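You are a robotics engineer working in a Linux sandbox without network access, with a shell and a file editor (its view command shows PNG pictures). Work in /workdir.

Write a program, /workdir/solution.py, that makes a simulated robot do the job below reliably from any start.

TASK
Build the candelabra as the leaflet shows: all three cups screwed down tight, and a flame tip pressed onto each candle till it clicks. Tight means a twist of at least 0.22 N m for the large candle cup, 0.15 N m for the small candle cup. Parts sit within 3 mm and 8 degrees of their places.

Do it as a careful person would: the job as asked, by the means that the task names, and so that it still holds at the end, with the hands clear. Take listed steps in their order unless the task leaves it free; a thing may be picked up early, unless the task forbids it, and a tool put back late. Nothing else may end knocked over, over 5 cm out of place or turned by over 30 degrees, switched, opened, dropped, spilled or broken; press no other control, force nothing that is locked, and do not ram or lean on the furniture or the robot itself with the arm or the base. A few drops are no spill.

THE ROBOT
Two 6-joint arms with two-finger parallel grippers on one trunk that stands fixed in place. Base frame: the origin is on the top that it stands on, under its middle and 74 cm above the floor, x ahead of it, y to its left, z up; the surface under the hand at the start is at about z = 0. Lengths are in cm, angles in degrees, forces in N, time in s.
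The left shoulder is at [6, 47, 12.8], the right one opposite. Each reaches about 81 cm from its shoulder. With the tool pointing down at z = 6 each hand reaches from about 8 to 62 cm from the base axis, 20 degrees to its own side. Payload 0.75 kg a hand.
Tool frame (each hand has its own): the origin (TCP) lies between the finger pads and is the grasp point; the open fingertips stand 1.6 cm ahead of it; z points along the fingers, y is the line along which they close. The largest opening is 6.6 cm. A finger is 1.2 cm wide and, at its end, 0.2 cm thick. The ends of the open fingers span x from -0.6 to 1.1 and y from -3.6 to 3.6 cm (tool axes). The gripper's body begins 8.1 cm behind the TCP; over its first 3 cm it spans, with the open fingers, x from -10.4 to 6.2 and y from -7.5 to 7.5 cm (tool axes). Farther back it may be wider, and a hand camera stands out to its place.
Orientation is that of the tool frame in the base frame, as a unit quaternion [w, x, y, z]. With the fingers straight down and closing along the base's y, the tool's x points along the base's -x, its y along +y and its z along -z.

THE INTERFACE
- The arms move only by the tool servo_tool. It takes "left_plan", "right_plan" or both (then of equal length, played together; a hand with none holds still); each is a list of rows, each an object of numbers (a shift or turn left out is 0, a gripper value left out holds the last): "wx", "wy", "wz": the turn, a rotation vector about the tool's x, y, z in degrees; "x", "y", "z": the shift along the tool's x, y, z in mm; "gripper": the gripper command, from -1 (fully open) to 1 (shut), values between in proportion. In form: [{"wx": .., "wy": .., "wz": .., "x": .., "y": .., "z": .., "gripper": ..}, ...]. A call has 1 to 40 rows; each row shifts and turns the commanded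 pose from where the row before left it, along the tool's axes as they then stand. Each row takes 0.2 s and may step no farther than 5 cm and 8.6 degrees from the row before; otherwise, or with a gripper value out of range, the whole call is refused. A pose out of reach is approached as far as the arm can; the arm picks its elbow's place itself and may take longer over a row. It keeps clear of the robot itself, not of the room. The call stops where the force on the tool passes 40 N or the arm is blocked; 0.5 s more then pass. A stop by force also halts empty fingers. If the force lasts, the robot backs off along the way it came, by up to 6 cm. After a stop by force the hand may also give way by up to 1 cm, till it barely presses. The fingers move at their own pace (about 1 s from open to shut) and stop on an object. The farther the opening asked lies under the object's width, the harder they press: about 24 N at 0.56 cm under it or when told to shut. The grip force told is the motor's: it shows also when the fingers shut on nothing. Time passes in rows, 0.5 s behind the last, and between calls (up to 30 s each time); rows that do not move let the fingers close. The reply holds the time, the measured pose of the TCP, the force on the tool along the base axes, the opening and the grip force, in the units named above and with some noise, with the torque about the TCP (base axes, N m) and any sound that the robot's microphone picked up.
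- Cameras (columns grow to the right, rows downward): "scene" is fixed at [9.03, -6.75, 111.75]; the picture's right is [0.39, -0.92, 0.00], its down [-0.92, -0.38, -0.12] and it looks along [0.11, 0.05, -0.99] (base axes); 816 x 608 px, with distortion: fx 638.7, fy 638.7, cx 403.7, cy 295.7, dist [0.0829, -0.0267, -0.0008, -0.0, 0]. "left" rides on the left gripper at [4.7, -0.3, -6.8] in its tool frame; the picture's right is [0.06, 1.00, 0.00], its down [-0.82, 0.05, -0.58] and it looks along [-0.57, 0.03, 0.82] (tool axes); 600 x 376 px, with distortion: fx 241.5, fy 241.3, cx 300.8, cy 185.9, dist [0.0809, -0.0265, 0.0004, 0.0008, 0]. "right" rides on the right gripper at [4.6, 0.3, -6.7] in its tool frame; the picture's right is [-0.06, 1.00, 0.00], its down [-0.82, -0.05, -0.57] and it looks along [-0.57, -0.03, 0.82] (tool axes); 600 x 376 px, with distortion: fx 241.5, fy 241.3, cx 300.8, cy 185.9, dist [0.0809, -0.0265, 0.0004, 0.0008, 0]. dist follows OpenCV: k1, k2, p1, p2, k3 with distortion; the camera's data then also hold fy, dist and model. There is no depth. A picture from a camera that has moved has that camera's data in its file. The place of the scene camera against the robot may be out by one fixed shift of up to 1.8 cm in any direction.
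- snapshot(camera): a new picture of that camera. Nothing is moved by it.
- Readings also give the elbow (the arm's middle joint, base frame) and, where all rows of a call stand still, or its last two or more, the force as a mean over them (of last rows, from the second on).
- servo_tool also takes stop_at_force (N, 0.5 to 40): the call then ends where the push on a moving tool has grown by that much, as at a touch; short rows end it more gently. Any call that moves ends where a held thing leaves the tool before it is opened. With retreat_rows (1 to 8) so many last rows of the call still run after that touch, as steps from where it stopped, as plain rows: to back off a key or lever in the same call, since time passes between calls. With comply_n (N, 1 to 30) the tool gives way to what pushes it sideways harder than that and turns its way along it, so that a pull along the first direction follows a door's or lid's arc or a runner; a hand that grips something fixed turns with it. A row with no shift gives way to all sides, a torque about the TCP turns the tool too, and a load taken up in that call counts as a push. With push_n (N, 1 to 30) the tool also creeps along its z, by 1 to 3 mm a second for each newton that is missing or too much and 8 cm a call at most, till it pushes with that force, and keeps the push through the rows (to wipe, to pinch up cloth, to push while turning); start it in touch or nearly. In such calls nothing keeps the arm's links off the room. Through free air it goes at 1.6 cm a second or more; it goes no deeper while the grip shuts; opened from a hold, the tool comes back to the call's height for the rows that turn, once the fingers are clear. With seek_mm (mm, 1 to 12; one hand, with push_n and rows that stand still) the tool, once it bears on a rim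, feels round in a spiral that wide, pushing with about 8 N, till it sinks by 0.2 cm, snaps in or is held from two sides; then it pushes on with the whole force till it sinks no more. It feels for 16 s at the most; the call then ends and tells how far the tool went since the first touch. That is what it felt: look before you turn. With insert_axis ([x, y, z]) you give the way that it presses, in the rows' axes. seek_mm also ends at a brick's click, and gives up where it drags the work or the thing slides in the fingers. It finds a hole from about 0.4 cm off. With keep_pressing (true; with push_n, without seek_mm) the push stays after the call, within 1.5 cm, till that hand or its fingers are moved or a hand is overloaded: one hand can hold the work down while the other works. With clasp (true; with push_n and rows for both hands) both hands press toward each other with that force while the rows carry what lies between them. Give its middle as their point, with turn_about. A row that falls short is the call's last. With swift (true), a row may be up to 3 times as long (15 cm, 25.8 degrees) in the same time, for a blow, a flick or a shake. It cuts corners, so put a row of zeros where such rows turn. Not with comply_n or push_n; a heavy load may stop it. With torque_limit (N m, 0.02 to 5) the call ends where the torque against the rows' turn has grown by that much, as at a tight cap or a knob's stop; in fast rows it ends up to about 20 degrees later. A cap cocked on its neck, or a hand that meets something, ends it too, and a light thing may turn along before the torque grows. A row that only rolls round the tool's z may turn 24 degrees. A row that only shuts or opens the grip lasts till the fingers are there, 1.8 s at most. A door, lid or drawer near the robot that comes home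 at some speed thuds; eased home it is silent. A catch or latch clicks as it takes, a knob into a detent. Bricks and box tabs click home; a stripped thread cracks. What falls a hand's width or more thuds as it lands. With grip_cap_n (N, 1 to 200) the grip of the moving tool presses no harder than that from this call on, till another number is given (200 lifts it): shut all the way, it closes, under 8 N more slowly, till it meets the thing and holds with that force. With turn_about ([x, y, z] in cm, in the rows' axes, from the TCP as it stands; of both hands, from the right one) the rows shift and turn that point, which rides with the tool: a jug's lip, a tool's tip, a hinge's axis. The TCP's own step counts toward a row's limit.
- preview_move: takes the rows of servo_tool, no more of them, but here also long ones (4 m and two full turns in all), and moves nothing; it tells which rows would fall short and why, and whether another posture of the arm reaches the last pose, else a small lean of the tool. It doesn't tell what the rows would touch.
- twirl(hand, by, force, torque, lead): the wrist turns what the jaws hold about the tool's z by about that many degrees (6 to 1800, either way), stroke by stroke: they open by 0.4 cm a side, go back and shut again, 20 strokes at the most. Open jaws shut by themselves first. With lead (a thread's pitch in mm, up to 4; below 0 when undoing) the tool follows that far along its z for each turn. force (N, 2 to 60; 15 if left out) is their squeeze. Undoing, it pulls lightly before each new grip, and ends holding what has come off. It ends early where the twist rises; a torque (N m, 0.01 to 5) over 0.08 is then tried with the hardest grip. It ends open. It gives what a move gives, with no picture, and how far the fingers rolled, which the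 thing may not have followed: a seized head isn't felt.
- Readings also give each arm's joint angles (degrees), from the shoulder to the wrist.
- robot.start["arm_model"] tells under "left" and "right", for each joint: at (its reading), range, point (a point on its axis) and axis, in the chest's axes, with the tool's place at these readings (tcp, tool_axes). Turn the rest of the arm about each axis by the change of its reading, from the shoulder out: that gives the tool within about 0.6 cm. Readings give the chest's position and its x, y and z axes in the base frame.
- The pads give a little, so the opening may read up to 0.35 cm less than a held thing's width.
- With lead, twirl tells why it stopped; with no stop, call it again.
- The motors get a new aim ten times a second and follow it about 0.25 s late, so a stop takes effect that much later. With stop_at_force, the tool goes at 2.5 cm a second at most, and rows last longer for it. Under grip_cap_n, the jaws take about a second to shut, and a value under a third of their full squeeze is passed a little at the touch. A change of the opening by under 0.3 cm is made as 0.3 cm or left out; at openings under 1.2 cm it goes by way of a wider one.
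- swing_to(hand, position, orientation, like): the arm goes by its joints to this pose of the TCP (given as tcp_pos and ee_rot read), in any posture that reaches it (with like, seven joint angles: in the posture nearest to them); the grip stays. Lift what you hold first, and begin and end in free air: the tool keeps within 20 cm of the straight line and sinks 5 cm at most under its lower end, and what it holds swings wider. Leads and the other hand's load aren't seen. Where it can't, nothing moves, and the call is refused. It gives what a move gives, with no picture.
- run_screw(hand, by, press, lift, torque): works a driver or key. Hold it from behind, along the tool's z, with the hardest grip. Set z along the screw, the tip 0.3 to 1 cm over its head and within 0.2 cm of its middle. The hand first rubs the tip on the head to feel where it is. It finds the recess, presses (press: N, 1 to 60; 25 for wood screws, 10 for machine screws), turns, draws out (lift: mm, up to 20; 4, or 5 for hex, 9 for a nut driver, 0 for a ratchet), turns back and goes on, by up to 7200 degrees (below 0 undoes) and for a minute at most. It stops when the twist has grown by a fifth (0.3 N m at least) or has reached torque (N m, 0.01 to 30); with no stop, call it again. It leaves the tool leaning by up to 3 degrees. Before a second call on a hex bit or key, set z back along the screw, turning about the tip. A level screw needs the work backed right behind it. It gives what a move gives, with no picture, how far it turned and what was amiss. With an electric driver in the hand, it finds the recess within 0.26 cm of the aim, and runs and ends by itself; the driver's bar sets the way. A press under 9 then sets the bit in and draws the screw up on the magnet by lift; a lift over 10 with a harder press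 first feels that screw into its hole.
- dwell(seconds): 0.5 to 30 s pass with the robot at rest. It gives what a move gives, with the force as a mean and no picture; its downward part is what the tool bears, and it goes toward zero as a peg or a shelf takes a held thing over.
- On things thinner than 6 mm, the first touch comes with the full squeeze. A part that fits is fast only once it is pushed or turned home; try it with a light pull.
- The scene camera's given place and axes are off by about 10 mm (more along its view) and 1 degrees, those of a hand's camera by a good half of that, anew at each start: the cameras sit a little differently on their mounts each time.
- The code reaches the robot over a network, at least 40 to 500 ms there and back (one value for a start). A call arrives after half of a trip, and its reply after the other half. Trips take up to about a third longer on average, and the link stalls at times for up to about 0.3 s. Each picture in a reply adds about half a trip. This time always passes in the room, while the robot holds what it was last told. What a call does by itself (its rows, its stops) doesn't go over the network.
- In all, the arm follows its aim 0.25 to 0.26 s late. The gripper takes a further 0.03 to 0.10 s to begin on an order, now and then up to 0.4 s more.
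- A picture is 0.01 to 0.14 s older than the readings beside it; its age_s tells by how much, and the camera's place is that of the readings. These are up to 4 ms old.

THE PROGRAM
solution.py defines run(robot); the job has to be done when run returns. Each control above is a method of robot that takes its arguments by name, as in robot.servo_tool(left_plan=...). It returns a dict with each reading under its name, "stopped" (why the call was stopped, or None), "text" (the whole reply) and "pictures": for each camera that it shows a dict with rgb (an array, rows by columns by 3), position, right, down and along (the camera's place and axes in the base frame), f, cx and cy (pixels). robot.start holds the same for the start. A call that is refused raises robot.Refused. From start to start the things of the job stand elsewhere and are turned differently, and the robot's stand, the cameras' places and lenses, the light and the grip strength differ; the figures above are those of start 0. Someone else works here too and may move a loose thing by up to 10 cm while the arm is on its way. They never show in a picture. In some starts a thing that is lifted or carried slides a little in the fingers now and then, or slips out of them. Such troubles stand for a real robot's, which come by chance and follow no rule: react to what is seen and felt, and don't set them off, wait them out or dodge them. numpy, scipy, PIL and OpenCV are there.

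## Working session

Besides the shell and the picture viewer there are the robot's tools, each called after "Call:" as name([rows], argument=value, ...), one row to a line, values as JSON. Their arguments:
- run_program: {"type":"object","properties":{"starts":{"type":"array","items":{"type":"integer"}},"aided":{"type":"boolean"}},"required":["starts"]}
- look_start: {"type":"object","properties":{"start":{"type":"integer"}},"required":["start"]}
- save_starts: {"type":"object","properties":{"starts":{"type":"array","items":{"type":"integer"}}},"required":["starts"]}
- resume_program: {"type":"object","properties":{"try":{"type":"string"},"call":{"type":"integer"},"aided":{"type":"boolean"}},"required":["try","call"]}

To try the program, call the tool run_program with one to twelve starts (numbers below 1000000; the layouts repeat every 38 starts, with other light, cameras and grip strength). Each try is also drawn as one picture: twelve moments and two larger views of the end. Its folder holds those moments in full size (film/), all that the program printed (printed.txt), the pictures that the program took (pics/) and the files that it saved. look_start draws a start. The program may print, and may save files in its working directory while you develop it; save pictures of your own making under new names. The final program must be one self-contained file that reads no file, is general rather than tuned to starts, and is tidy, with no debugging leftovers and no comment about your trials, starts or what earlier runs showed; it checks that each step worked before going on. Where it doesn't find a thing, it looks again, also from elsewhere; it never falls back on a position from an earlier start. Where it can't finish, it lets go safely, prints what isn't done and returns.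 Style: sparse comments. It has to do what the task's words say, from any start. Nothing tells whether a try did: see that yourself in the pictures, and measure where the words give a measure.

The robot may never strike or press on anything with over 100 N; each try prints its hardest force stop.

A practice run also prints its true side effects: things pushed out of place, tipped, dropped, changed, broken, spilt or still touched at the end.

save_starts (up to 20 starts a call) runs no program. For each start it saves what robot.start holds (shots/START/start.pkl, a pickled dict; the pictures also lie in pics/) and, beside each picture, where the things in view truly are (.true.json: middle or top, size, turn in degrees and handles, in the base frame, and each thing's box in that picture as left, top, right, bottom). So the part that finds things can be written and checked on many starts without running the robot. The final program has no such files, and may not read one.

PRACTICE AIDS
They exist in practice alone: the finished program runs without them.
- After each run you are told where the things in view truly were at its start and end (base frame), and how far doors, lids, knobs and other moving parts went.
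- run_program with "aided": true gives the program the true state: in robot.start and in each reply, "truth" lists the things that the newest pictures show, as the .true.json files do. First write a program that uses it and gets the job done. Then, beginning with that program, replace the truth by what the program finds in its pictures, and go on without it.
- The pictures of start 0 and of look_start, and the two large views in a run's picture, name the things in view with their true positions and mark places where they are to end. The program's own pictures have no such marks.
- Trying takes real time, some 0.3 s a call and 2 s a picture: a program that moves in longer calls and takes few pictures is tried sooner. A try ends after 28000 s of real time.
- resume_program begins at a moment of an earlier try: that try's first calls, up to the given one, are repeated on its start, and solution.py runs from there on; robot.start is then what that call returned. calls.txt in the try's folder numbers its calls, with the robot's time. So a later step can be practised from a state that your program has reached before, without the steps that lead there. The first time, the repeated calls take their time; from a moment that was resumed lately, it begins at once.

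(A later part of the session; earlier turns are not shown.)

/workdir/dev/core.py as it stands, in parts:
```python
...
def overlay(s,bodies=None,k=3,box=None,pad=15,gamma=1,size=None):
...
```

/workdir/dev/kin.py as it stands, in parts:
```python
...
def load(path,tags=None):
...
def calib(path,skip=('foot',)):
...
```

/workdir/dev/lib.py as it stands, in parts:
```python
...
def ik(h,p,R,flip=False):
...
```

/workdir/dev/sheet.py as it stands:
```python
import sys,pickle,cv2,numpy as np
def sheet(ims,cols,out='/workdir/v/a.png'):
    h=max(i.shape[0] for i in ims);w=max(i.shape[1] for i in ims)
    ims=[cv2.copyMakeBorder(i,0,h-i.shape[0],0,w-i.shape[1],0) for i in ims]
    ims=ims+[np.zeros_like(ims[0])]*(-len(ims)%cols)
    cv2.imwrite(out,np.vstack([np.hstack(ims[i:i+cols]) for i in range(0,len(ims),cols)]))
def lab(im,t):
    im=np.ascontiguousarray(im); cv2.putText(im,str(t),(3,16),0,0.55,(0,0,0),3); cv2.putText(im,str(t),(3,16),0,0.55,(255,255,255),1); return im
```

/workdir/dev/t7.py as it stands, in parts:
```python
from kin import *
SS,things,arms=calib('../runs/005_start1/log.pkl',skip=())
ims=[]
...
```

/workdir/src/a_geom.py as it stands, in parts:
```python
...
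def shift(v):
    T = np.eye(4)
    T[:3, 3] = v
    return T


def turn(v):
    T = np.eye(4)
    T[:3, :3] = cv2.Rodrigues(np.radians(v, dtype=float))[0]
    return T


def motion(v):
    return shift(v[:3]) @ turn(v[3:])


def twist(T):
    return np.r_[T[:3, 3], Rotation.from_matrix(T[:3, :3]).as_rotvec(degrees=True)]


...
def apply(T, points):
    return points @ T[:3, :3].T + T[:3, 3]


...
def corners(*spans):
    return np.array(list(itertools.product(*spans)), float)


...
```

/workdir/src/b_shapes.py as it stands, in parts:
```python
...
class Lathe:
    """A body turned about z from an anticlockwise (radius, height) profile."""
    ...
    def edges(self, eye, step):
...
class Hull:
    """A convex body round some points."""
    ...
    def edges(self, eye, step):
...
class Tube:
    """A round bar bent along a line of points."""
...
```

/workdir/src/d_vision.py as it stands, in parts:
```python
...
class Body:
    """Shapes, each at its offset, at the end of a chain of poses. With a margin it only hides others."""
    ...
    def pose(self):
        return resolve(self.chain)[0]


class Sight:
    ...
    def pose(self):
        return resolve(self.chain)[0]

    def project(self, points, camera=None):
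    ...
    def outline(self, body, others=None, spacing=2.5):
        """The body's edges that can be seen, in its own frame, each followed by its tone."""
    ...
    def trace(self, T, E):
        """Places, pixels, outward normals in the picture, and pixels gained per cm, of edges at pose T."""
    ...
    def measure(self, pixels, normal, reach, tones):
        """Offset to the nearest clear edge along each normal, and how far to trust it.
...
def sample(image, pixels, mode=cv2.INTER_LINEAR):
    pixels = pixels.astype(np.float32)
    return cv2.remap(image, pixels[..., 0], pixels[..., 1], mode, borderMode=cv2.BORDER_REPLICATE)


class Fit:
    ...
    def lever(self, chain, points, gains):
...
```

View /workdir/v/a.png

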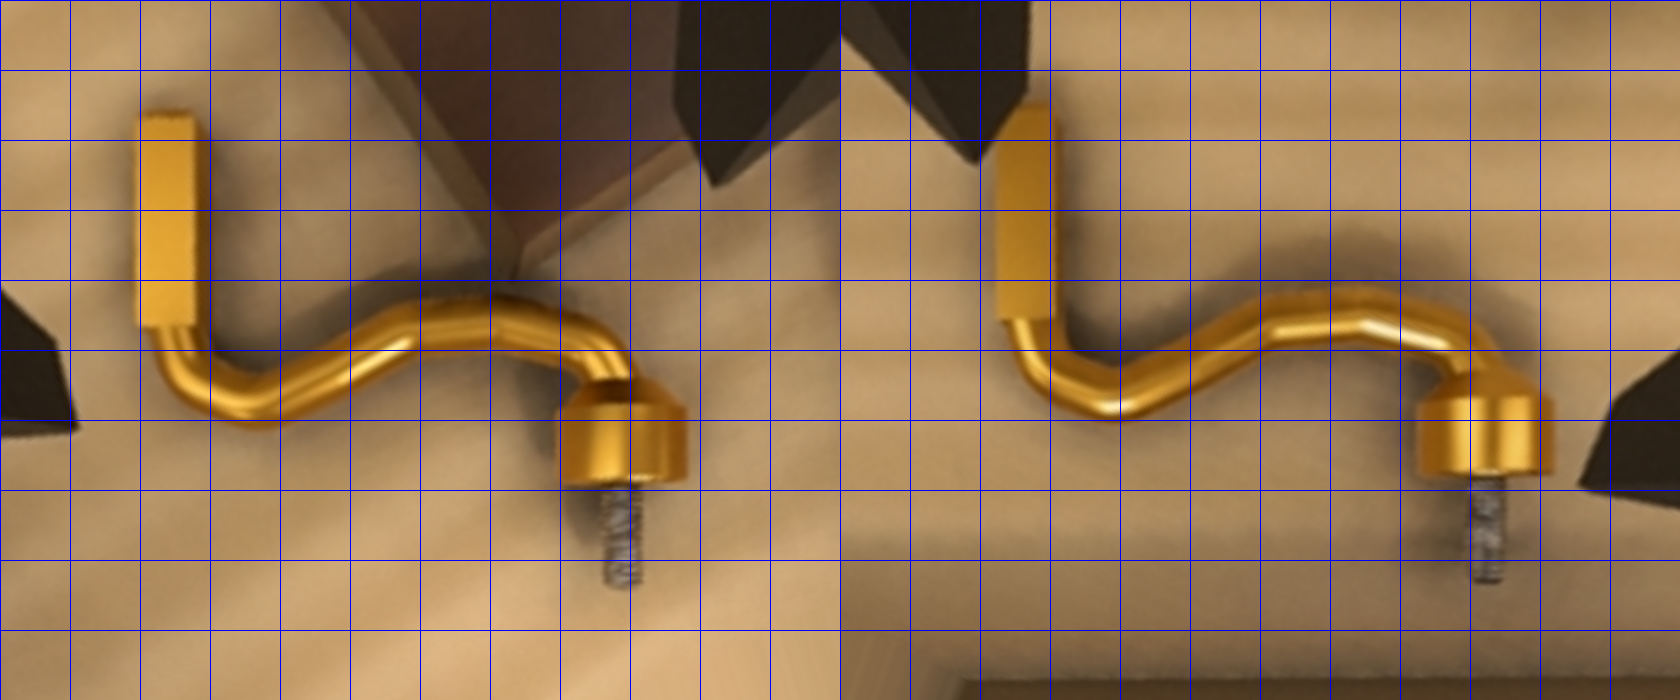

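```bash
cd /workdir/dev; cat > t8.py <<'E'
from kin import *
def arm(g):
    w,L,r,X0,zc,zb,zt,zs,rb,rs,rc=g[:11]; pts=np.vstack([[0,L],g[11:].reshape(-1,2),[X0,zc+.1]])
    return [(Hull(corners((-w,w),(-w,w),(0,L))),np.eye(4)),(Tube(np.insert(pts,1,0,1),r),np.eye(4)),
      (Lathe([(0,zc),(rc,zc),(rb,zb),(rb,zt),(0,zt)]),shift(X*X0)),(Lathe([(0,zt),(rs,zt),(rs,zs),(0,zs)],STEEL),shift(X*X0))]
g=np.r_[.4,2.95,.35,6.5,3.78,4.14,5.2,6.6,.9,.28,.45, .1,3.5,.5,3.95,1.25,4.1,3.45,3.03,4.67,2.93,5.8,3.2]; g0=g.copy()
SS,things,arms=calib('../runs/005_start1/log.pkl',skip=())
V=[Var(shift([*c,.6])@turn(Z*yaw)@turn(X*90)@turn(Z*4)@shift([-3.6,0,-3.35]),.5,6) for c,yaw in (([31.4,38.8],-126),([47.7,21.1],-92))]
H=SS[15:21]
for i,S in enumerate(H): S.bodies=[S.bodies[0],Body(arm(g),[V[i//3]])]
Fit(H,(12,10,8,6,5,4,3,2,2))
for it,reach in enumerate((4,3,3,2,2,2,1.5,1.5,1.5)):
    f=Fit(H,()); N=f.size+len(g); A=np.diag(np.r_[f.stiffness,np.full(len(g),50.)]); b=np.r_[-np.concatenate([twist(inv(v.prior)@v.T) for v in f.columns])*f.stiffness,50*(g0-g)]
    alt=[arm(g+d*.01) for d in np.eye(len(g))]
    for S,B in f.pairs:
        E=S.outline(B); T=B.pose; P,px,n,G=S.trace(T,E); o,tr=S.measure(px,n,reach,E[:,10:]); eye=apply(inv(T),S.pose[:3,3])
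        def near(sh):
            Q=np.vstack([apply(off,s.edges(apply(inv(off),eye),.01)[:,:3]) for s,off in sh]); return Q[cKDTree(Q).query(E[:,:3])[1]]
        Q0=near(B.shapes); Jg=np.column_stack([(((near(a)-Q0)@T[:3,:3].T)*G).sum(1)*100 for a in alt])
        J=np.hstack([f.lever(B.chain,P,G)-f.lever(S.chain,P,G),Jg]); w=tr*np.maximum(E[:,9],.4)/(1+(o/(.4*reach))**2)/(.6*reach)**2
        A+=J.T@(J*w[:,None]); b+=J.T@(w*o)
    d=np.linalg.solve(A,b); g=g+d[f.size:]
    for v,k in f.columns.items(): v.T=v.T@motion(d[k:k+6])
    for S in H: S.bodies[1].shapes=arm(g)
print(g); print([v.T for v in V])
ims=[overlay(S,size=440) for S in H]
# hub sockets
hub=[v for k,v in things if k=='hub'][0]
for S in SS[27:29]:
    u,v=np.meshgrid(np.arange(-3,3,1/73),np.arange(3,-3,-1/73)); P=apply(hub.T@shift(Z*2.75)@turn(Z*-95),np.dstack([u,v,0*u]))
    im=sample(S.rgb,S.project(P),cv2.INTER_CUBIC)[...,::-1].copy(); ims.append(im)
    n,l,st,c=cv2.connectedComponentsWithStats((im[...,2]<.55*np.median(im[150:290,150:290,2])+10).astype(np.uint8))
    print([((c[i]/73-3).round(2),(st[i,4]**.5/73).round(2),(st[i,2:4]/73).round(2)) for i in range(1,n) if 1000<st[i,4]<6000])
sheet(ims,4)
E
python3 t8.py
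cat > t9.py <<'E'
from kin import *
out=[]
for s in (1,2,3):
    SS,things,arms=calib(f'../runs/011_start{s}/log.pkl',skip=())
    for h,A in arms.items():
        for v in A['j']+[A['mount']]+[v for _,v in things]: v.spread=v.spread*0
    for S in SS:
        S.jit.spread=np.r_[1,1,1,2,2,2.]; 
        if S.sc<.5: continue
        f=Fit([S],(2,1.5,1.5)); links=[]; T=np.eye(4)
        for l in S.hand[:-1]:
            T=T@(l.T if isinstance(l,Var) else l)
            if isinstance(l,Var): links.append(T)
        J=np.zeros((6,9)); G=[]
        for i,(F,a) in enumerate(zip(links,(2,1,1,2,1,2))):
            ax=F[:3,a]; J[:3,i]=np.radians(np.cross(ax,T[:3,3]-F[:3,3]))@T[:3,:3]; J[3:,i]=ax@T[:3,:3]
            com=[(apply(links[1],np.array([0,0,20.])),1,.8),(apply(links[2],np.array([0,0,16.])),2,.8),(apply(T,np.array([-1.5,0,-11.])),5,1)]
            G.append(sum(m*ax@np.cross(c-F[:3,3],-Z) for c,k,m in com if i<=k))
        J[:3,6:]=T[:3,:3].T
        out.append(dict(s=s,h=S.h,e=twist(S.jit.T),H=f.information,J=J,G=np.array(G),q=S.q,lag=lib.ik(S.h,*S.l['cmd'][S.h])-S.q))
pickle.dump(out,open('/tmp/res.pkl','wb'))
E
python3 t9.py | grep -v finger
```

```text
right mount std [0.03 0.03 0.03 0.03 0.07 0.05] finger score 0.82
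  joints [-0.73  0.19  0.21  1.34  0.13 -1.36] mount moved [-0.   -0.   -0.02 -0.08 -0.02 -0.03] 2
  scores [0.   0.72 0.75 0.88] jitter [0.11 0.09 0.1  0.21 0.17 0.13]
left mount std [0.02 0.02 0.02 0.05 0.06 0.04] finger score 0.78
  joints [ 0.46 -0.63  0.52 -1.8  -0.6  -0.67] mount moved [ 0.01  0.01 -0.04  0.17  0.03 -0.02] 1
  scores [0.   0.   0.8  0.86] jitter [0.05 0.18 0.15 0.31 0.4  0.19]
[0.41 2.95 0.38 6.36 3.79 4.2  5.18 6.63 0.9  0.29 0.46 0.17 3.5  0.53 3.8  1.32 4.05 3.42 2.99 4.69 2.91 5.89 3.27]
[array([[-0.59,  0.06, -0.8 , 36.11],
       [-0.8 ,  0.04,  0.6 , 39.69],
       [ 0.07,  1.  ,  0.02,  0.21],
       [ 0.  ,  0.  ,  0.  ,  1.  ]]), array([[-0.03,  0.  , -1.  , 51.37],
       [-1.  ,  0.06,  0.03, 24.5 ],
       [ 0.06,  1.  ,  0.  ,  0.4 ],
       [ 0.  ,  0.  ,  0.  ,  1.  ]])]
[(array([-1.99, -0.13]), np.float64(0.77), array([0.79, 0.79])), (array([-0.25, -0.09]), np.float64(0.73), array([0.82, 0.84])), (array([ 1.51, -0.06]), np.float64(0.77), array([0.79, 0.81]))]
[(array([-1.96, -0.12]), np.float64(0.8), array([0.82, 0.82])), (array([-0.2 , -0.08]), np.float64(0.76), array([0.86, 0.85])), (array([ 1.55, -0.04]), np.float64(0.79), array([0.81, 0.81]))]
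  joints [ 0.35 -0.44  0.17 -1.79 -0.65 -0.97] mount moved [-0.02  0.02 -0.14 -0.07 -0.12 -0.03] 3
  scores [0.1  0.8  0.83 0.87] jitter [0.19 0.16 0.09 0.22 0.18 0.14]
  joints [-0.55  0.26  0.37  1.15  0.02 -1.4 ] mount moved [-0.01 -0.01 -0.05  0.04  0.08  0.08] 5
  scores [0.68 0.79 0.81 0.87] jitter [0.1  0.1  0.11 0.26 0.2  0.12]
  joints [-1.15 -0.44  0.5   0.83 -2.39 -1.69] mount moved [-0.03  0.04 -0.08  0.25 -0.31 -0.14] 3
  scores [0.69 0.82 0.83 0.89] jitter [0.14 0.16 0.13 0.17 0.17 0.13]
  joints [-0.44  0.9  -0.65 -1.47  2.15  1.08] mount moved [-0.01 -0.01  0.04 -0.03 -0.08  0.  ] 6
  scores [0.78 0.83 0.85 0.9 ] jitter [0.14 0.17 0.11 0.19 0.18 0.1 ]
  joints [-0.67 -0.05  0.01  1.45 -0.51  0.3 ] mount moved [ 0.    0.   -0.    0.11 -0.16 -0.12] 5
  scores [0.76 0.78 0.81 0.88] jitter [0.06 0.05 0.05 0.12 0.11 0.08]
  joints [ 1.16 -0.58  1.   -0.89 -2.73  0.4 ] mount moved [-0.    0.02 -0.13  0.09  0.33  0.24] 10
  scores [0.76 0.82 0.85 0.9 ] jitter [0.24 0.22 0.16 0.46 0.34 0.19]
```

View /workdir/v/a.png

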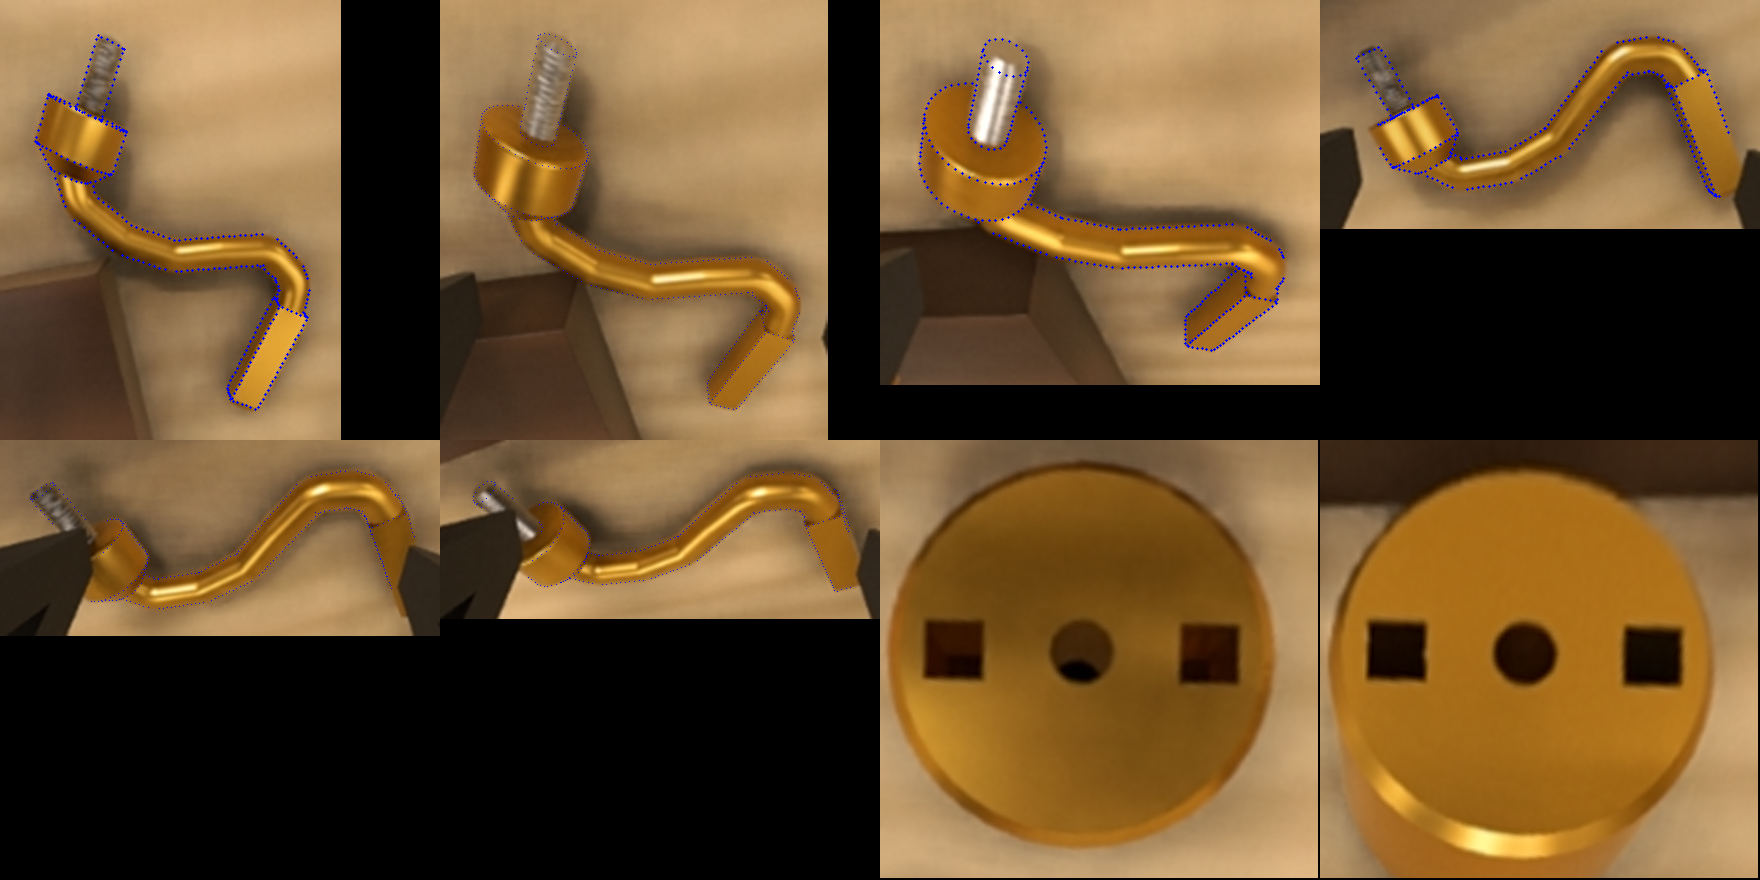

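```bash
cd /workdir/dev; python3 - <<'E'
from core import *
np.set_printoptions(precision=3)
D=pickle.load(open('/tmp/res.pkl','rb'))
def solve(R,feat,noise):
    A=[];b=[]
    for d in R:
        C=np.linalg.inv(d['H'])+np.diag(np.square(noise)); W=np.linalg.cholesky(np.linalg.inv(C)).T
        A.append(W@feat(d)); b.append(W@d['e'])
    A=np.vstack(A);b=np.concatenate(b); H=A.T@A+np.eye(A.shape[1])*.3; x=np.linalg.solve(H,A.T@b); r=b-A@x
    return x,np.sqrt(np.diag(np.linalg.inv(H))),np.sqrt(np.mean(r**2)),np.median([abs(d['e']-feat(d)@x) for d in R],0)*1.48
nz=[.04]*3+[.07]*3
for s in (1,2,3):
  for h in('left','right'):
    R=[d for d in D if d['s']==s and d['h']==h]
    base=lambda d:np.hstack([d['J'][:,:5],np.eye(6)*.3])
    print(s,h,len(R),'const',solve(R,base,nz)[2:])
    for name,f in (('base',lambda d:np.hstack([base(d),d['J'][:,6:]])),('grav',lambda d:np.hstack([base(d),d['J'][:,1:6]*d['G'][1:]/30])),
        ('gsign',lambda d:np.hstack([base(d),d['J'][:,1:6]*np.sign(d['G'][1:])])),
        ('lagsign',lambda d:np.hstack([base(d),d['J'][:,:6]*np.clip(d['lag']/.2,-1,1)])),
        ('gain',lambda d:np.hstack([base(d),d['J'][:,:6]*d['q']/100]))):
        x,sd,r,m=solve(R,f,nz); print('     ',name,round(r,2),x[11:].round(2),'+-',sd[11:].round(2),m.round(2))
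G=np.array([d['G'] for d in D]); lag=np.array([d['lag'] for d in D])
for i in range(1,6):
    A=np.column_stack([G[:,i],np.ones(len(G))]); x=np.linalg.lstsq(A,lag[:,i],rcond=None)[0]; print('lag',i,x,np.std(lag[:,i]-A@x),G[:,i].min(),G[:,i].max())
E
```

```text
1 left 25 const (np.float64(2.199907408596341), array([0.147, 0.143, 0.151, 0.275, 0.184, 0.327]))
      base 1.26 [-0.26  0.26 -0.06] +- [0.02 0.02 0.03] [0.09 0.15 0.07 0.38 0.23 0.15]
      grav 1.65 [0.31 0.46 2.28 1.13 0.98] +- [0.04 0.16 0.16 0.21 1.19] [0.15 0.13 0.09 0.33 0.2  0.21]
      gsign 1.74 [0.07 0.03 0.24 0.09 0.03] +- [0.02 1.29 0.02 0.01 0.02] [0.17 0.11 0.1  0.37 0.25 0.28]
      lagsign 1.86 [-0.06 -0.15 -0.05  0.26 -0.04 -0.01] +- [0.02 0.04 0.04 0.02 0.02 0.02] [0.16 0.12 0.13 0.32 0.23 0.26]
      gain 1.67 [-0.44  0.15 -0.58  0.94 -0.44 -0.1 ] +- [0.06 0.16 0.16 0.06 0.09 0.02] [0.19 0.14 0.09 0.32 0.22 0.34]
1 right 26 const (np.float64(2.0936151272511077), array([0.08 , 0.127, 0.101, 0.391, 0.252, 0.085]))
      base 1.91 [-0.27 -0.02  0.29] +- [0.03 0.03 0.05] [0.08 0.12 0.07 0.26 0.21 0.08]
      grav 1.91 [ 0.03  1.32 -0.59  0.22 -0.48] +- [0.02 0.17 0.19 0.29 1.13] [0.08 0.11 0.08 0.23 0.2  0.11]
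      gsign 2.06 [ 0.1  -0.05 -0.01  0.11  0.  ] +- [1.29 1.29 0.02 0.02 0.02] [0.08 0.11 0.1  0.38 0.25 0.08]
      lagsign 2.02 [ 0.    0.22 -0.06  0.06  0.03  0.01] +- [0.01 0.06 0.02 0.02 0.02 0.02] [0.07 0.11 0.1  0.35 0.22 0.11]
      gain 2.04 [ 0.13  0.01 -0.11  0.19  0.26 -0.01] +- [0.09 0.11 0.09 0.07 0.1  0.02] [0.08 0.12 0.09 0.36 0.26 0.12]
2 left 26 const (np.float64(2.058771185646968), array([0.166, 0.234, 0.185, 0.347, 0.298, 0.276]))
      base 0.9 [-0.69  0.1   0.  ] +- [0.03 0.04 0.04] [0.08 0.06 0.1  0.19 0.29 0.24]
      grav 1.87 [0.18 0.69 1.17 0.74 2.29] +- [0.02 0.19 0.19 0.3  1.46] [0.16 0.17 0.17 0.3  0.3  0.2 ]
      gsign 1.96 [ 0.09 -0.05  0.14  0.08  0.05] +- [0.05 1.29 0.03 0.02 0.05] [0.18 0.19 0.19 0.38 0.33 0.28]
      lagsign 1.91 [ 0.04 -0.04 -0.14  0.16 -0.03  0.03] +- [0.01 0.07 0.02 0.03 0.02 0.03] [0.19 0.2  0.17 0.32 0.23 0.22]
      gain 1.78 [-0.54  0.04 -0.52  0.35 -0.14  0.01] +- [0.11 0.14 0.11 0.07 0.09 0.02] [0.13 0.11 0.13 0.31 0.26 0.2 ]
2 right 26 const (np.float64(2.401811561417925), array([0.133, 0.174, 0.098, 0.202, 0.221, 0.088]))
      base 1.0 [ 0.55  0.01 -0.05] +- [0.02 0.02 0.04] [0.07 0.05 0.04 0.16 0.12 0.09]
      grav 2.32 [-0.12  0.33 -0.65  0.05 -0.17] +- [0.02 0.14 0.17 0.25 1.36] [0.13 0.17 0.07 0.19 0.17 0.09]
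      gsign 2.34 [-0.14 -0.08 -0.05  0.04 -0.01] +- [0.03 1.29 0.02 0.01 0.02] [0.13 0.16 0.1  0.18 0.2  0.1 ]
      lagsign 2.32 [-0.01  0.12  0.07  0.08  0.09  0.02] +- [0.01 0.03 0.02 0.02 0.02 0.02] [0.16 0.17 0.1  0.2  0.21 0.08]
      gain 2.22 [-0.53 -0.59 -0.05  0.33 -0.1  -0.02] +- [0.06 0.12 0.1  0.08 0.09 0.02] [0.11 0.15 0.07 0.18 0.15 0.15]
3 left 26 const (np.float64(1.0498734539332863), array([0.077, 0.067, 0.05 , 0.235, 0.164, 0.107]))
      base 0.78 [-0.24 -0.16 -0.06] +- [0.03 0.03 0.05] [0.05 0.05 0.04 0.14 0.18 0.09]
      grav 1.03 [0.   0.16 0.36 0.01 0.71] +- [0.02 0.17 0.18 0.27 1.2 ] [0.07 0.07 0.05 0.23 0.17 0.1 ]
      gsign 1.04 [ 0.03 -0.05  0.03  0.02  0.01] +- [1.29 1.29 0.02 0.02 0.02] [0.07 0.07 0.05 0.23 0.17 0.11]
      lagsign 1.03 [ 0.   -0.02 -0.01  0.   -0.03 -0.02] +- [0.01 0.02 0.02 0.02 0.02 0.02] [0.06 0.07 0.05 0.24 0.17 0.08]
      gain 1.01 [ 0.22 -0.37 -0.28  0.11 -0.11  0.02] +- [0.1  0.15 0.1  0.06 0.08 0.02] [0.06 0.08 0.05 0.22 0.16 0.1 ]
3 right 26 const (np.float64(3.943725922316957), array([0.228, 0.243, 0.104, 0.569, 0.431, 0.254]))
      base 1.39 [-0.82  0.12  0.05] +- [0.02 0.02 0.03] [0.08 0.05 0.03 0.22 0.14 0.06]
      grav 3.78 [ 0.24 -0.07  0.23  0.22  3.79] +- [0.02 0.17 0.13 0.29 1.  ] [0.18 0.2  0.09 0.67 0.34 0.2 ]
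      gsign 3.87 [0.25 0.04 0.02 0.01 0.04] +- [0.03 1.29 0.01 0.02 0.02] [0.21 0.23 0.09 0.59 0.47 0.21]
      lagsign 3.92 [-0.04  0.09 -0.09  0.01 -0.04  0.01] +- [0.01 0.02 0.03 0.02 0.02 0.02] [0.22 0.24 0.12 0.6  0.44 0.25]
      gain 3.67 [ 0.31  0.24 -0.67 -0.11  0.08 -0.03] +- [0.06 0.11 0.09 0.06 0.11 0.02] [0.21 0.21 0.08 0.68 0.31 0.23]
lag 1 [-0.007 -0.255] 0.4400089229580848 -20.696635170921237 97.82751029103653
lag 2 [-0.024  0.491] 0.5122216045232421 30.185919158306664 48.49355299721894
lag 3 [0.012 0.013] 0.4556119846991326 -7.086027352849463 7.157871868773771
lag 4 [-0.039  0.016] 0.2891162933683976 -5.871017002280993 5.888654104393706
lag 5 [-0.098  0.175] 0.6910061594753854 -0.9624406149691852 0.8027283278496928
```

```bash
cd /workdir/dev; sed -i "s/out.append(dict(s=s,h=S.h,/out.append(dict(T=T,links=links,s=s,h=S.h,/" t9.py; python3 t9.py >/dev/null; python3 - <<'E'
from core import *
np.set_printoptions(precision=3)
D=pickle.load(open('/tmp/res.pkl','rb'))
def solve(R,feat,noise):
    A=[];b=[]
    for d in R:
        C=np.linalg.inv(d['H'])+np.diag(np.square(noise)); W=np.linalg.cholesky(np.linalg.inv(C)).T
        A.append(W@feat(d)); b.append(W@d['e'])
    A=np.vstack(A);b=np.concatenate(b); H=A.T@A+np.eye(A.shape[1])*.3; x=np.linalg.solve(H,A.T@b); r=b-A@x
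    return x,np.sqrt(np.diag(np.linalg.inv(H))),np.sqrt(np.mean(r**2)),np.median([abs(d['e']-feat(d)@x) for d in R],0)*1.48
nz=[.03]*3+[.05]*3
def rot(d,o,ax):
    T=d['T']; return np.r_[np.radians(np.cross(ax,T[:3,3]-o))@T[:3,:3],ax@T[:3,:3]]
def tr(d,ax): return np.r_[ax@d['T'][:3,:3],0,0,0]
for s in (1,2,3):
  for h in('left','right'):
    R=[d for d in D if d['s']==s and d['h']==h]
    base=lambda d:np.hstack([d['J'][:,:5],np.eye(6)*.3,d['J'][:,6:]])
    print(s,h,len(R),'base',round(solve(R,base,nz)[2],2))
    tilt=lambda d:np.hstack([base(d),np.column_stack([rot(d,d['links'][0][:3,3],a) for a in (X,Y)])])
    for name,f,k in (('tilt',tilt,11),
        ('len',lambda d:np.hstack([tilt(d),np.column_stack([tr(d,d['links'][i][:3,2]) for i in (1,2)])]),16),
        ('grav',lambda d:np.hstack([tilt(d),d['J'][:,1:5]*d['G'][1:5]/30]),16),
        ('gsign',lambda d:np.hstack([tilt(d),d['J'][:,[1,3,4,5]]*np.sign(d['G'][[1,3,4,5]])]),16),
        ('lagsign',lambda d:np.hstack([tilt(d),d['J'][:,:6]*np.clip(d['lag']/.2,-1,1)]),16),
        ('gain',lambda d:np.hstack([tilt(d),d['J'][:,:6]*d['q']/100]),16)):
        x,sd,r,m=solve(R,f,nz); print('     ',name,round(r,2),x[k:].round(2),'+-',sd[k:].round(2),m.round(2))
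E
```

```text
1 left 25 base 1.42
      tilt 1.03 [-0.28  0.21 -0.01 -0.08  0.37] +- [0.02 0.02 0.03 0.04 0.03] [0.07 0.13 0.04 0.3  0.18 0.2 ]
      len 1.03 [0.05 0.03] +- [0.04 0.05] [0.07 0.14 0.04 0.29 0.18 0.2 ]
      grav 1.02 [0.07 0.15 0.42 0.35] +- [0.04 0.15 0.34 0.26] [0.07 0.14 0.04 0.3  0.16 0.2 ]
      gsign 1.03 [ 0.   -0.01 -0.01 -0.01] +- [0.02 0.02 0.01 0.02] [0.07 0.13 0.04 0.3  0.17 0.19]
      lagsign 0.98 [-0.05 -0.    0.03  0.03  0.02 -0.01] +- [0.02 0.03 0.03 0.02 0.02 0.02] [0.07 0.15 0.05 0.35 0.17 0.23]
      gain 0.98 [-0.19  0.21  0.   -0.02  0.17 -0.02] +- [0.06 0.14 0.13 0.08 0.09 0.02] [0.09 0.14 0.03 0.28 0.18 0.23]
1 right 26 base 2.36
      tilt 0.8 [ 0.14 -0.16  0.05  0.07 -0.94] +- [0.03 0.02 0.04 0.06 0.04] [0.02 0.03 0.02 0.05 0.09 0.04]
      len 0.77 [0.03 0.08] +- [0.03 0.03] [0.03 0.03 0.02 0.05 0.08 0.05]
      grav 0.79 [-0.03  0.01 -0.03 -0.26] +- [0.02 0.15 0.29 0.26] [0.03 0.03 0.02 0.07 0.09 0.04]
      gsign 0.79 [ 0.34  0.03  0.   -0.01] +- [1.29 0.02 0.02 0.01] [0.02 0.03 0.02 0.05 0.08 0.05]
      lagsign 0.79 [-0.    0.07  0.01 -0.01  0.02 -0.01] +- [0.01 0.05 0.01 0.02 0.01 0.02] [0.02 0.03 0.02 0.06 0.08 0.04]
      gain 0.78 [0.06 0.02 0.11 0.02 0.14 0.01] +- [0.08 0.1  0.08 0.09 0.09 0.02] [0.03 0.03 0.02 0.07 0.07 0.05]
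2 left 26 base 1.04
      tilt 1.03 [-0.7   0.09 -0.01 -0.05  0.07] +- [0.03 0.03 0.04 0.09 0.07] [0.09 0.07 0.09 0.19 0.29 0.22]
      len 1.02 [-0.03 -0.03] +- [0.03 0.04] [0.09 0.07 0.08 0.2  0.28 0.22]
      grav 0.99 [ 0.05 -0.33 -0.43 -0.01] +- [0.02 0.17 0.36 0.28] [0.07 0.06 0.1  0.17 0.28 0.22]
      gsign 1.01 [ 0.09  0.02 -0.   -0.06] +- [0.05 0.03 0.02 0.04] [0.09 0.06 0.09 0.2  0.28 0.2 ]
      lagsign 1.02 [-0.    0.01  0.01 -0.02  0.02  0.02] +- [0.01 0.06 0.02 0.03 0.02 0.02] [0.09 0.07 0.09 0.19 0.28 0.2 ]
      gain 0.99 [ 0.11  0.16 -0.01 -0.15  0.04  0.01] +- [0.11 0.12 0.09 0.1  0.08 0.02] [0.07 0.07 0.1  0.17 0.28 0.2 ]
2 right 26 base 1.23
      tilt 0.81 [ 0.63 -0.04 -0.05 -0.   -0.32] +- [0.02 0.02 0.03 0.03 0.03] [0.04 0.05 0.03 0.09 0.11 0.09]
      len 0.77 [0.09 0.05] +- [0.03 0.03] [0.04 0.03 0.02 0.08 0.12 0.09]
      grav 0.8 [ 0.01 -0.03 -0.29 -0.  ] +- [0.02 0.12 0.26 0.24] [0.04 0.04 0.03 0.09 0.1  0.08]
      gsign 0.8 [ 0.02 -0.    0.    0.  ] +- [0.03 0.02 0.01 0.01] [0.04 0.04 0.03 0.07 0.12 0.07]
      lagsign 0.79 [ 0.    0.02 -0.01  0.02  0.01 -0.01] +- [0.01 0.02 0.02 0.02 0.02 0.02] [0.04 0.05 0.03 0.08 0.12 0.09]
      gain 0.76 [0.06 0.25 0.2  0.11 0.1  0.03] +- [0.05 0.1  0.09 0.09 0.08 0.02] [0.04 0.04 0.03 0.1  0.11 0.07]
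3 left 26 base 0.93
      tilt 0.88 [-0.26 -0.18 -0.01  0.17  0.15] +- [0.03 0.03 0.04 0.06 0.04] [0.06 0.05 0.04 0.14 0.23 0.09]
      len 0.87 [-0.05 -0.05] +- [0.03 0.03] [0.05 0.05 0.05 0.14 0.22 0.1 ]
      grav 0.87 [ 0.01 -0.06 -0.45 -0.32] +- [0.02 0.14 0.35 0.26] [0.06 0.05 0.04 0.11 0.22 0.09]
      gsign 0.88 [-0.06 -0.01 -0.02  0.01] +- [1.29 0.02 0.01 0.02] [0.06 0.05 0.04 0.14 0.22 0.09]
      lagsign 0.86 [-0.01 -0.01  0.   -0.02 -0.   -0.03] +- [0.01 0.02 0.02 0.02 0.02 0.02] [0.06 0.04 0.04 0.13 0.23 0.07]
      gain 0.86 [ 0.2  -0.17 -0.07 -0.01 -0.13  0.01] +- [0.11 0.15 0.09 0.09 0.08 0.02] [0.06 0.06 0.04 0.16 0.2  0.09]
3 right 26 base 1.72
      tilt 0.94 [-0.72  0.02  0.02 -0.05 -0.45] +- [0.02 0.02 0.03 0.03 0.03] [0.03 0.02 0.03 0.09 0.1  0.05]
      len 0.92 [-0.    0.05] +- [0.03 0.03] [0.03 0.02 0.03 0.09 0.1  0.05]
      grav 0.9 [-0.   -0.37 -0.29 -0.08] +- [0.02 0.14 0.24 0.26] [0.02 0.02 0.03 0.1  0.09 0.05]
      gsign 0.93 [ 0.03  0.01  0.02 -0.  ] +- [0.02 0.02 0.01 0.01] [0.03 0.02 0.03 0.09 0.11 0.05]
      lagsign 0.93 [-0.   -0.01  0.01  0.    0.01  0.01] +- [0.01 0.02 0.02 0.01 0.01 0.01] [0.03 0.02 0.04 0.09 0.09 0.04]
      gain 0.91 [0.06 0.16 0.07 0.06 0.2  0.  ] +- [0.05 0.09 0.08 0.07 0.09 0.01] [0.03 0.02 0.03 0.09 0.09 0.05]
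```

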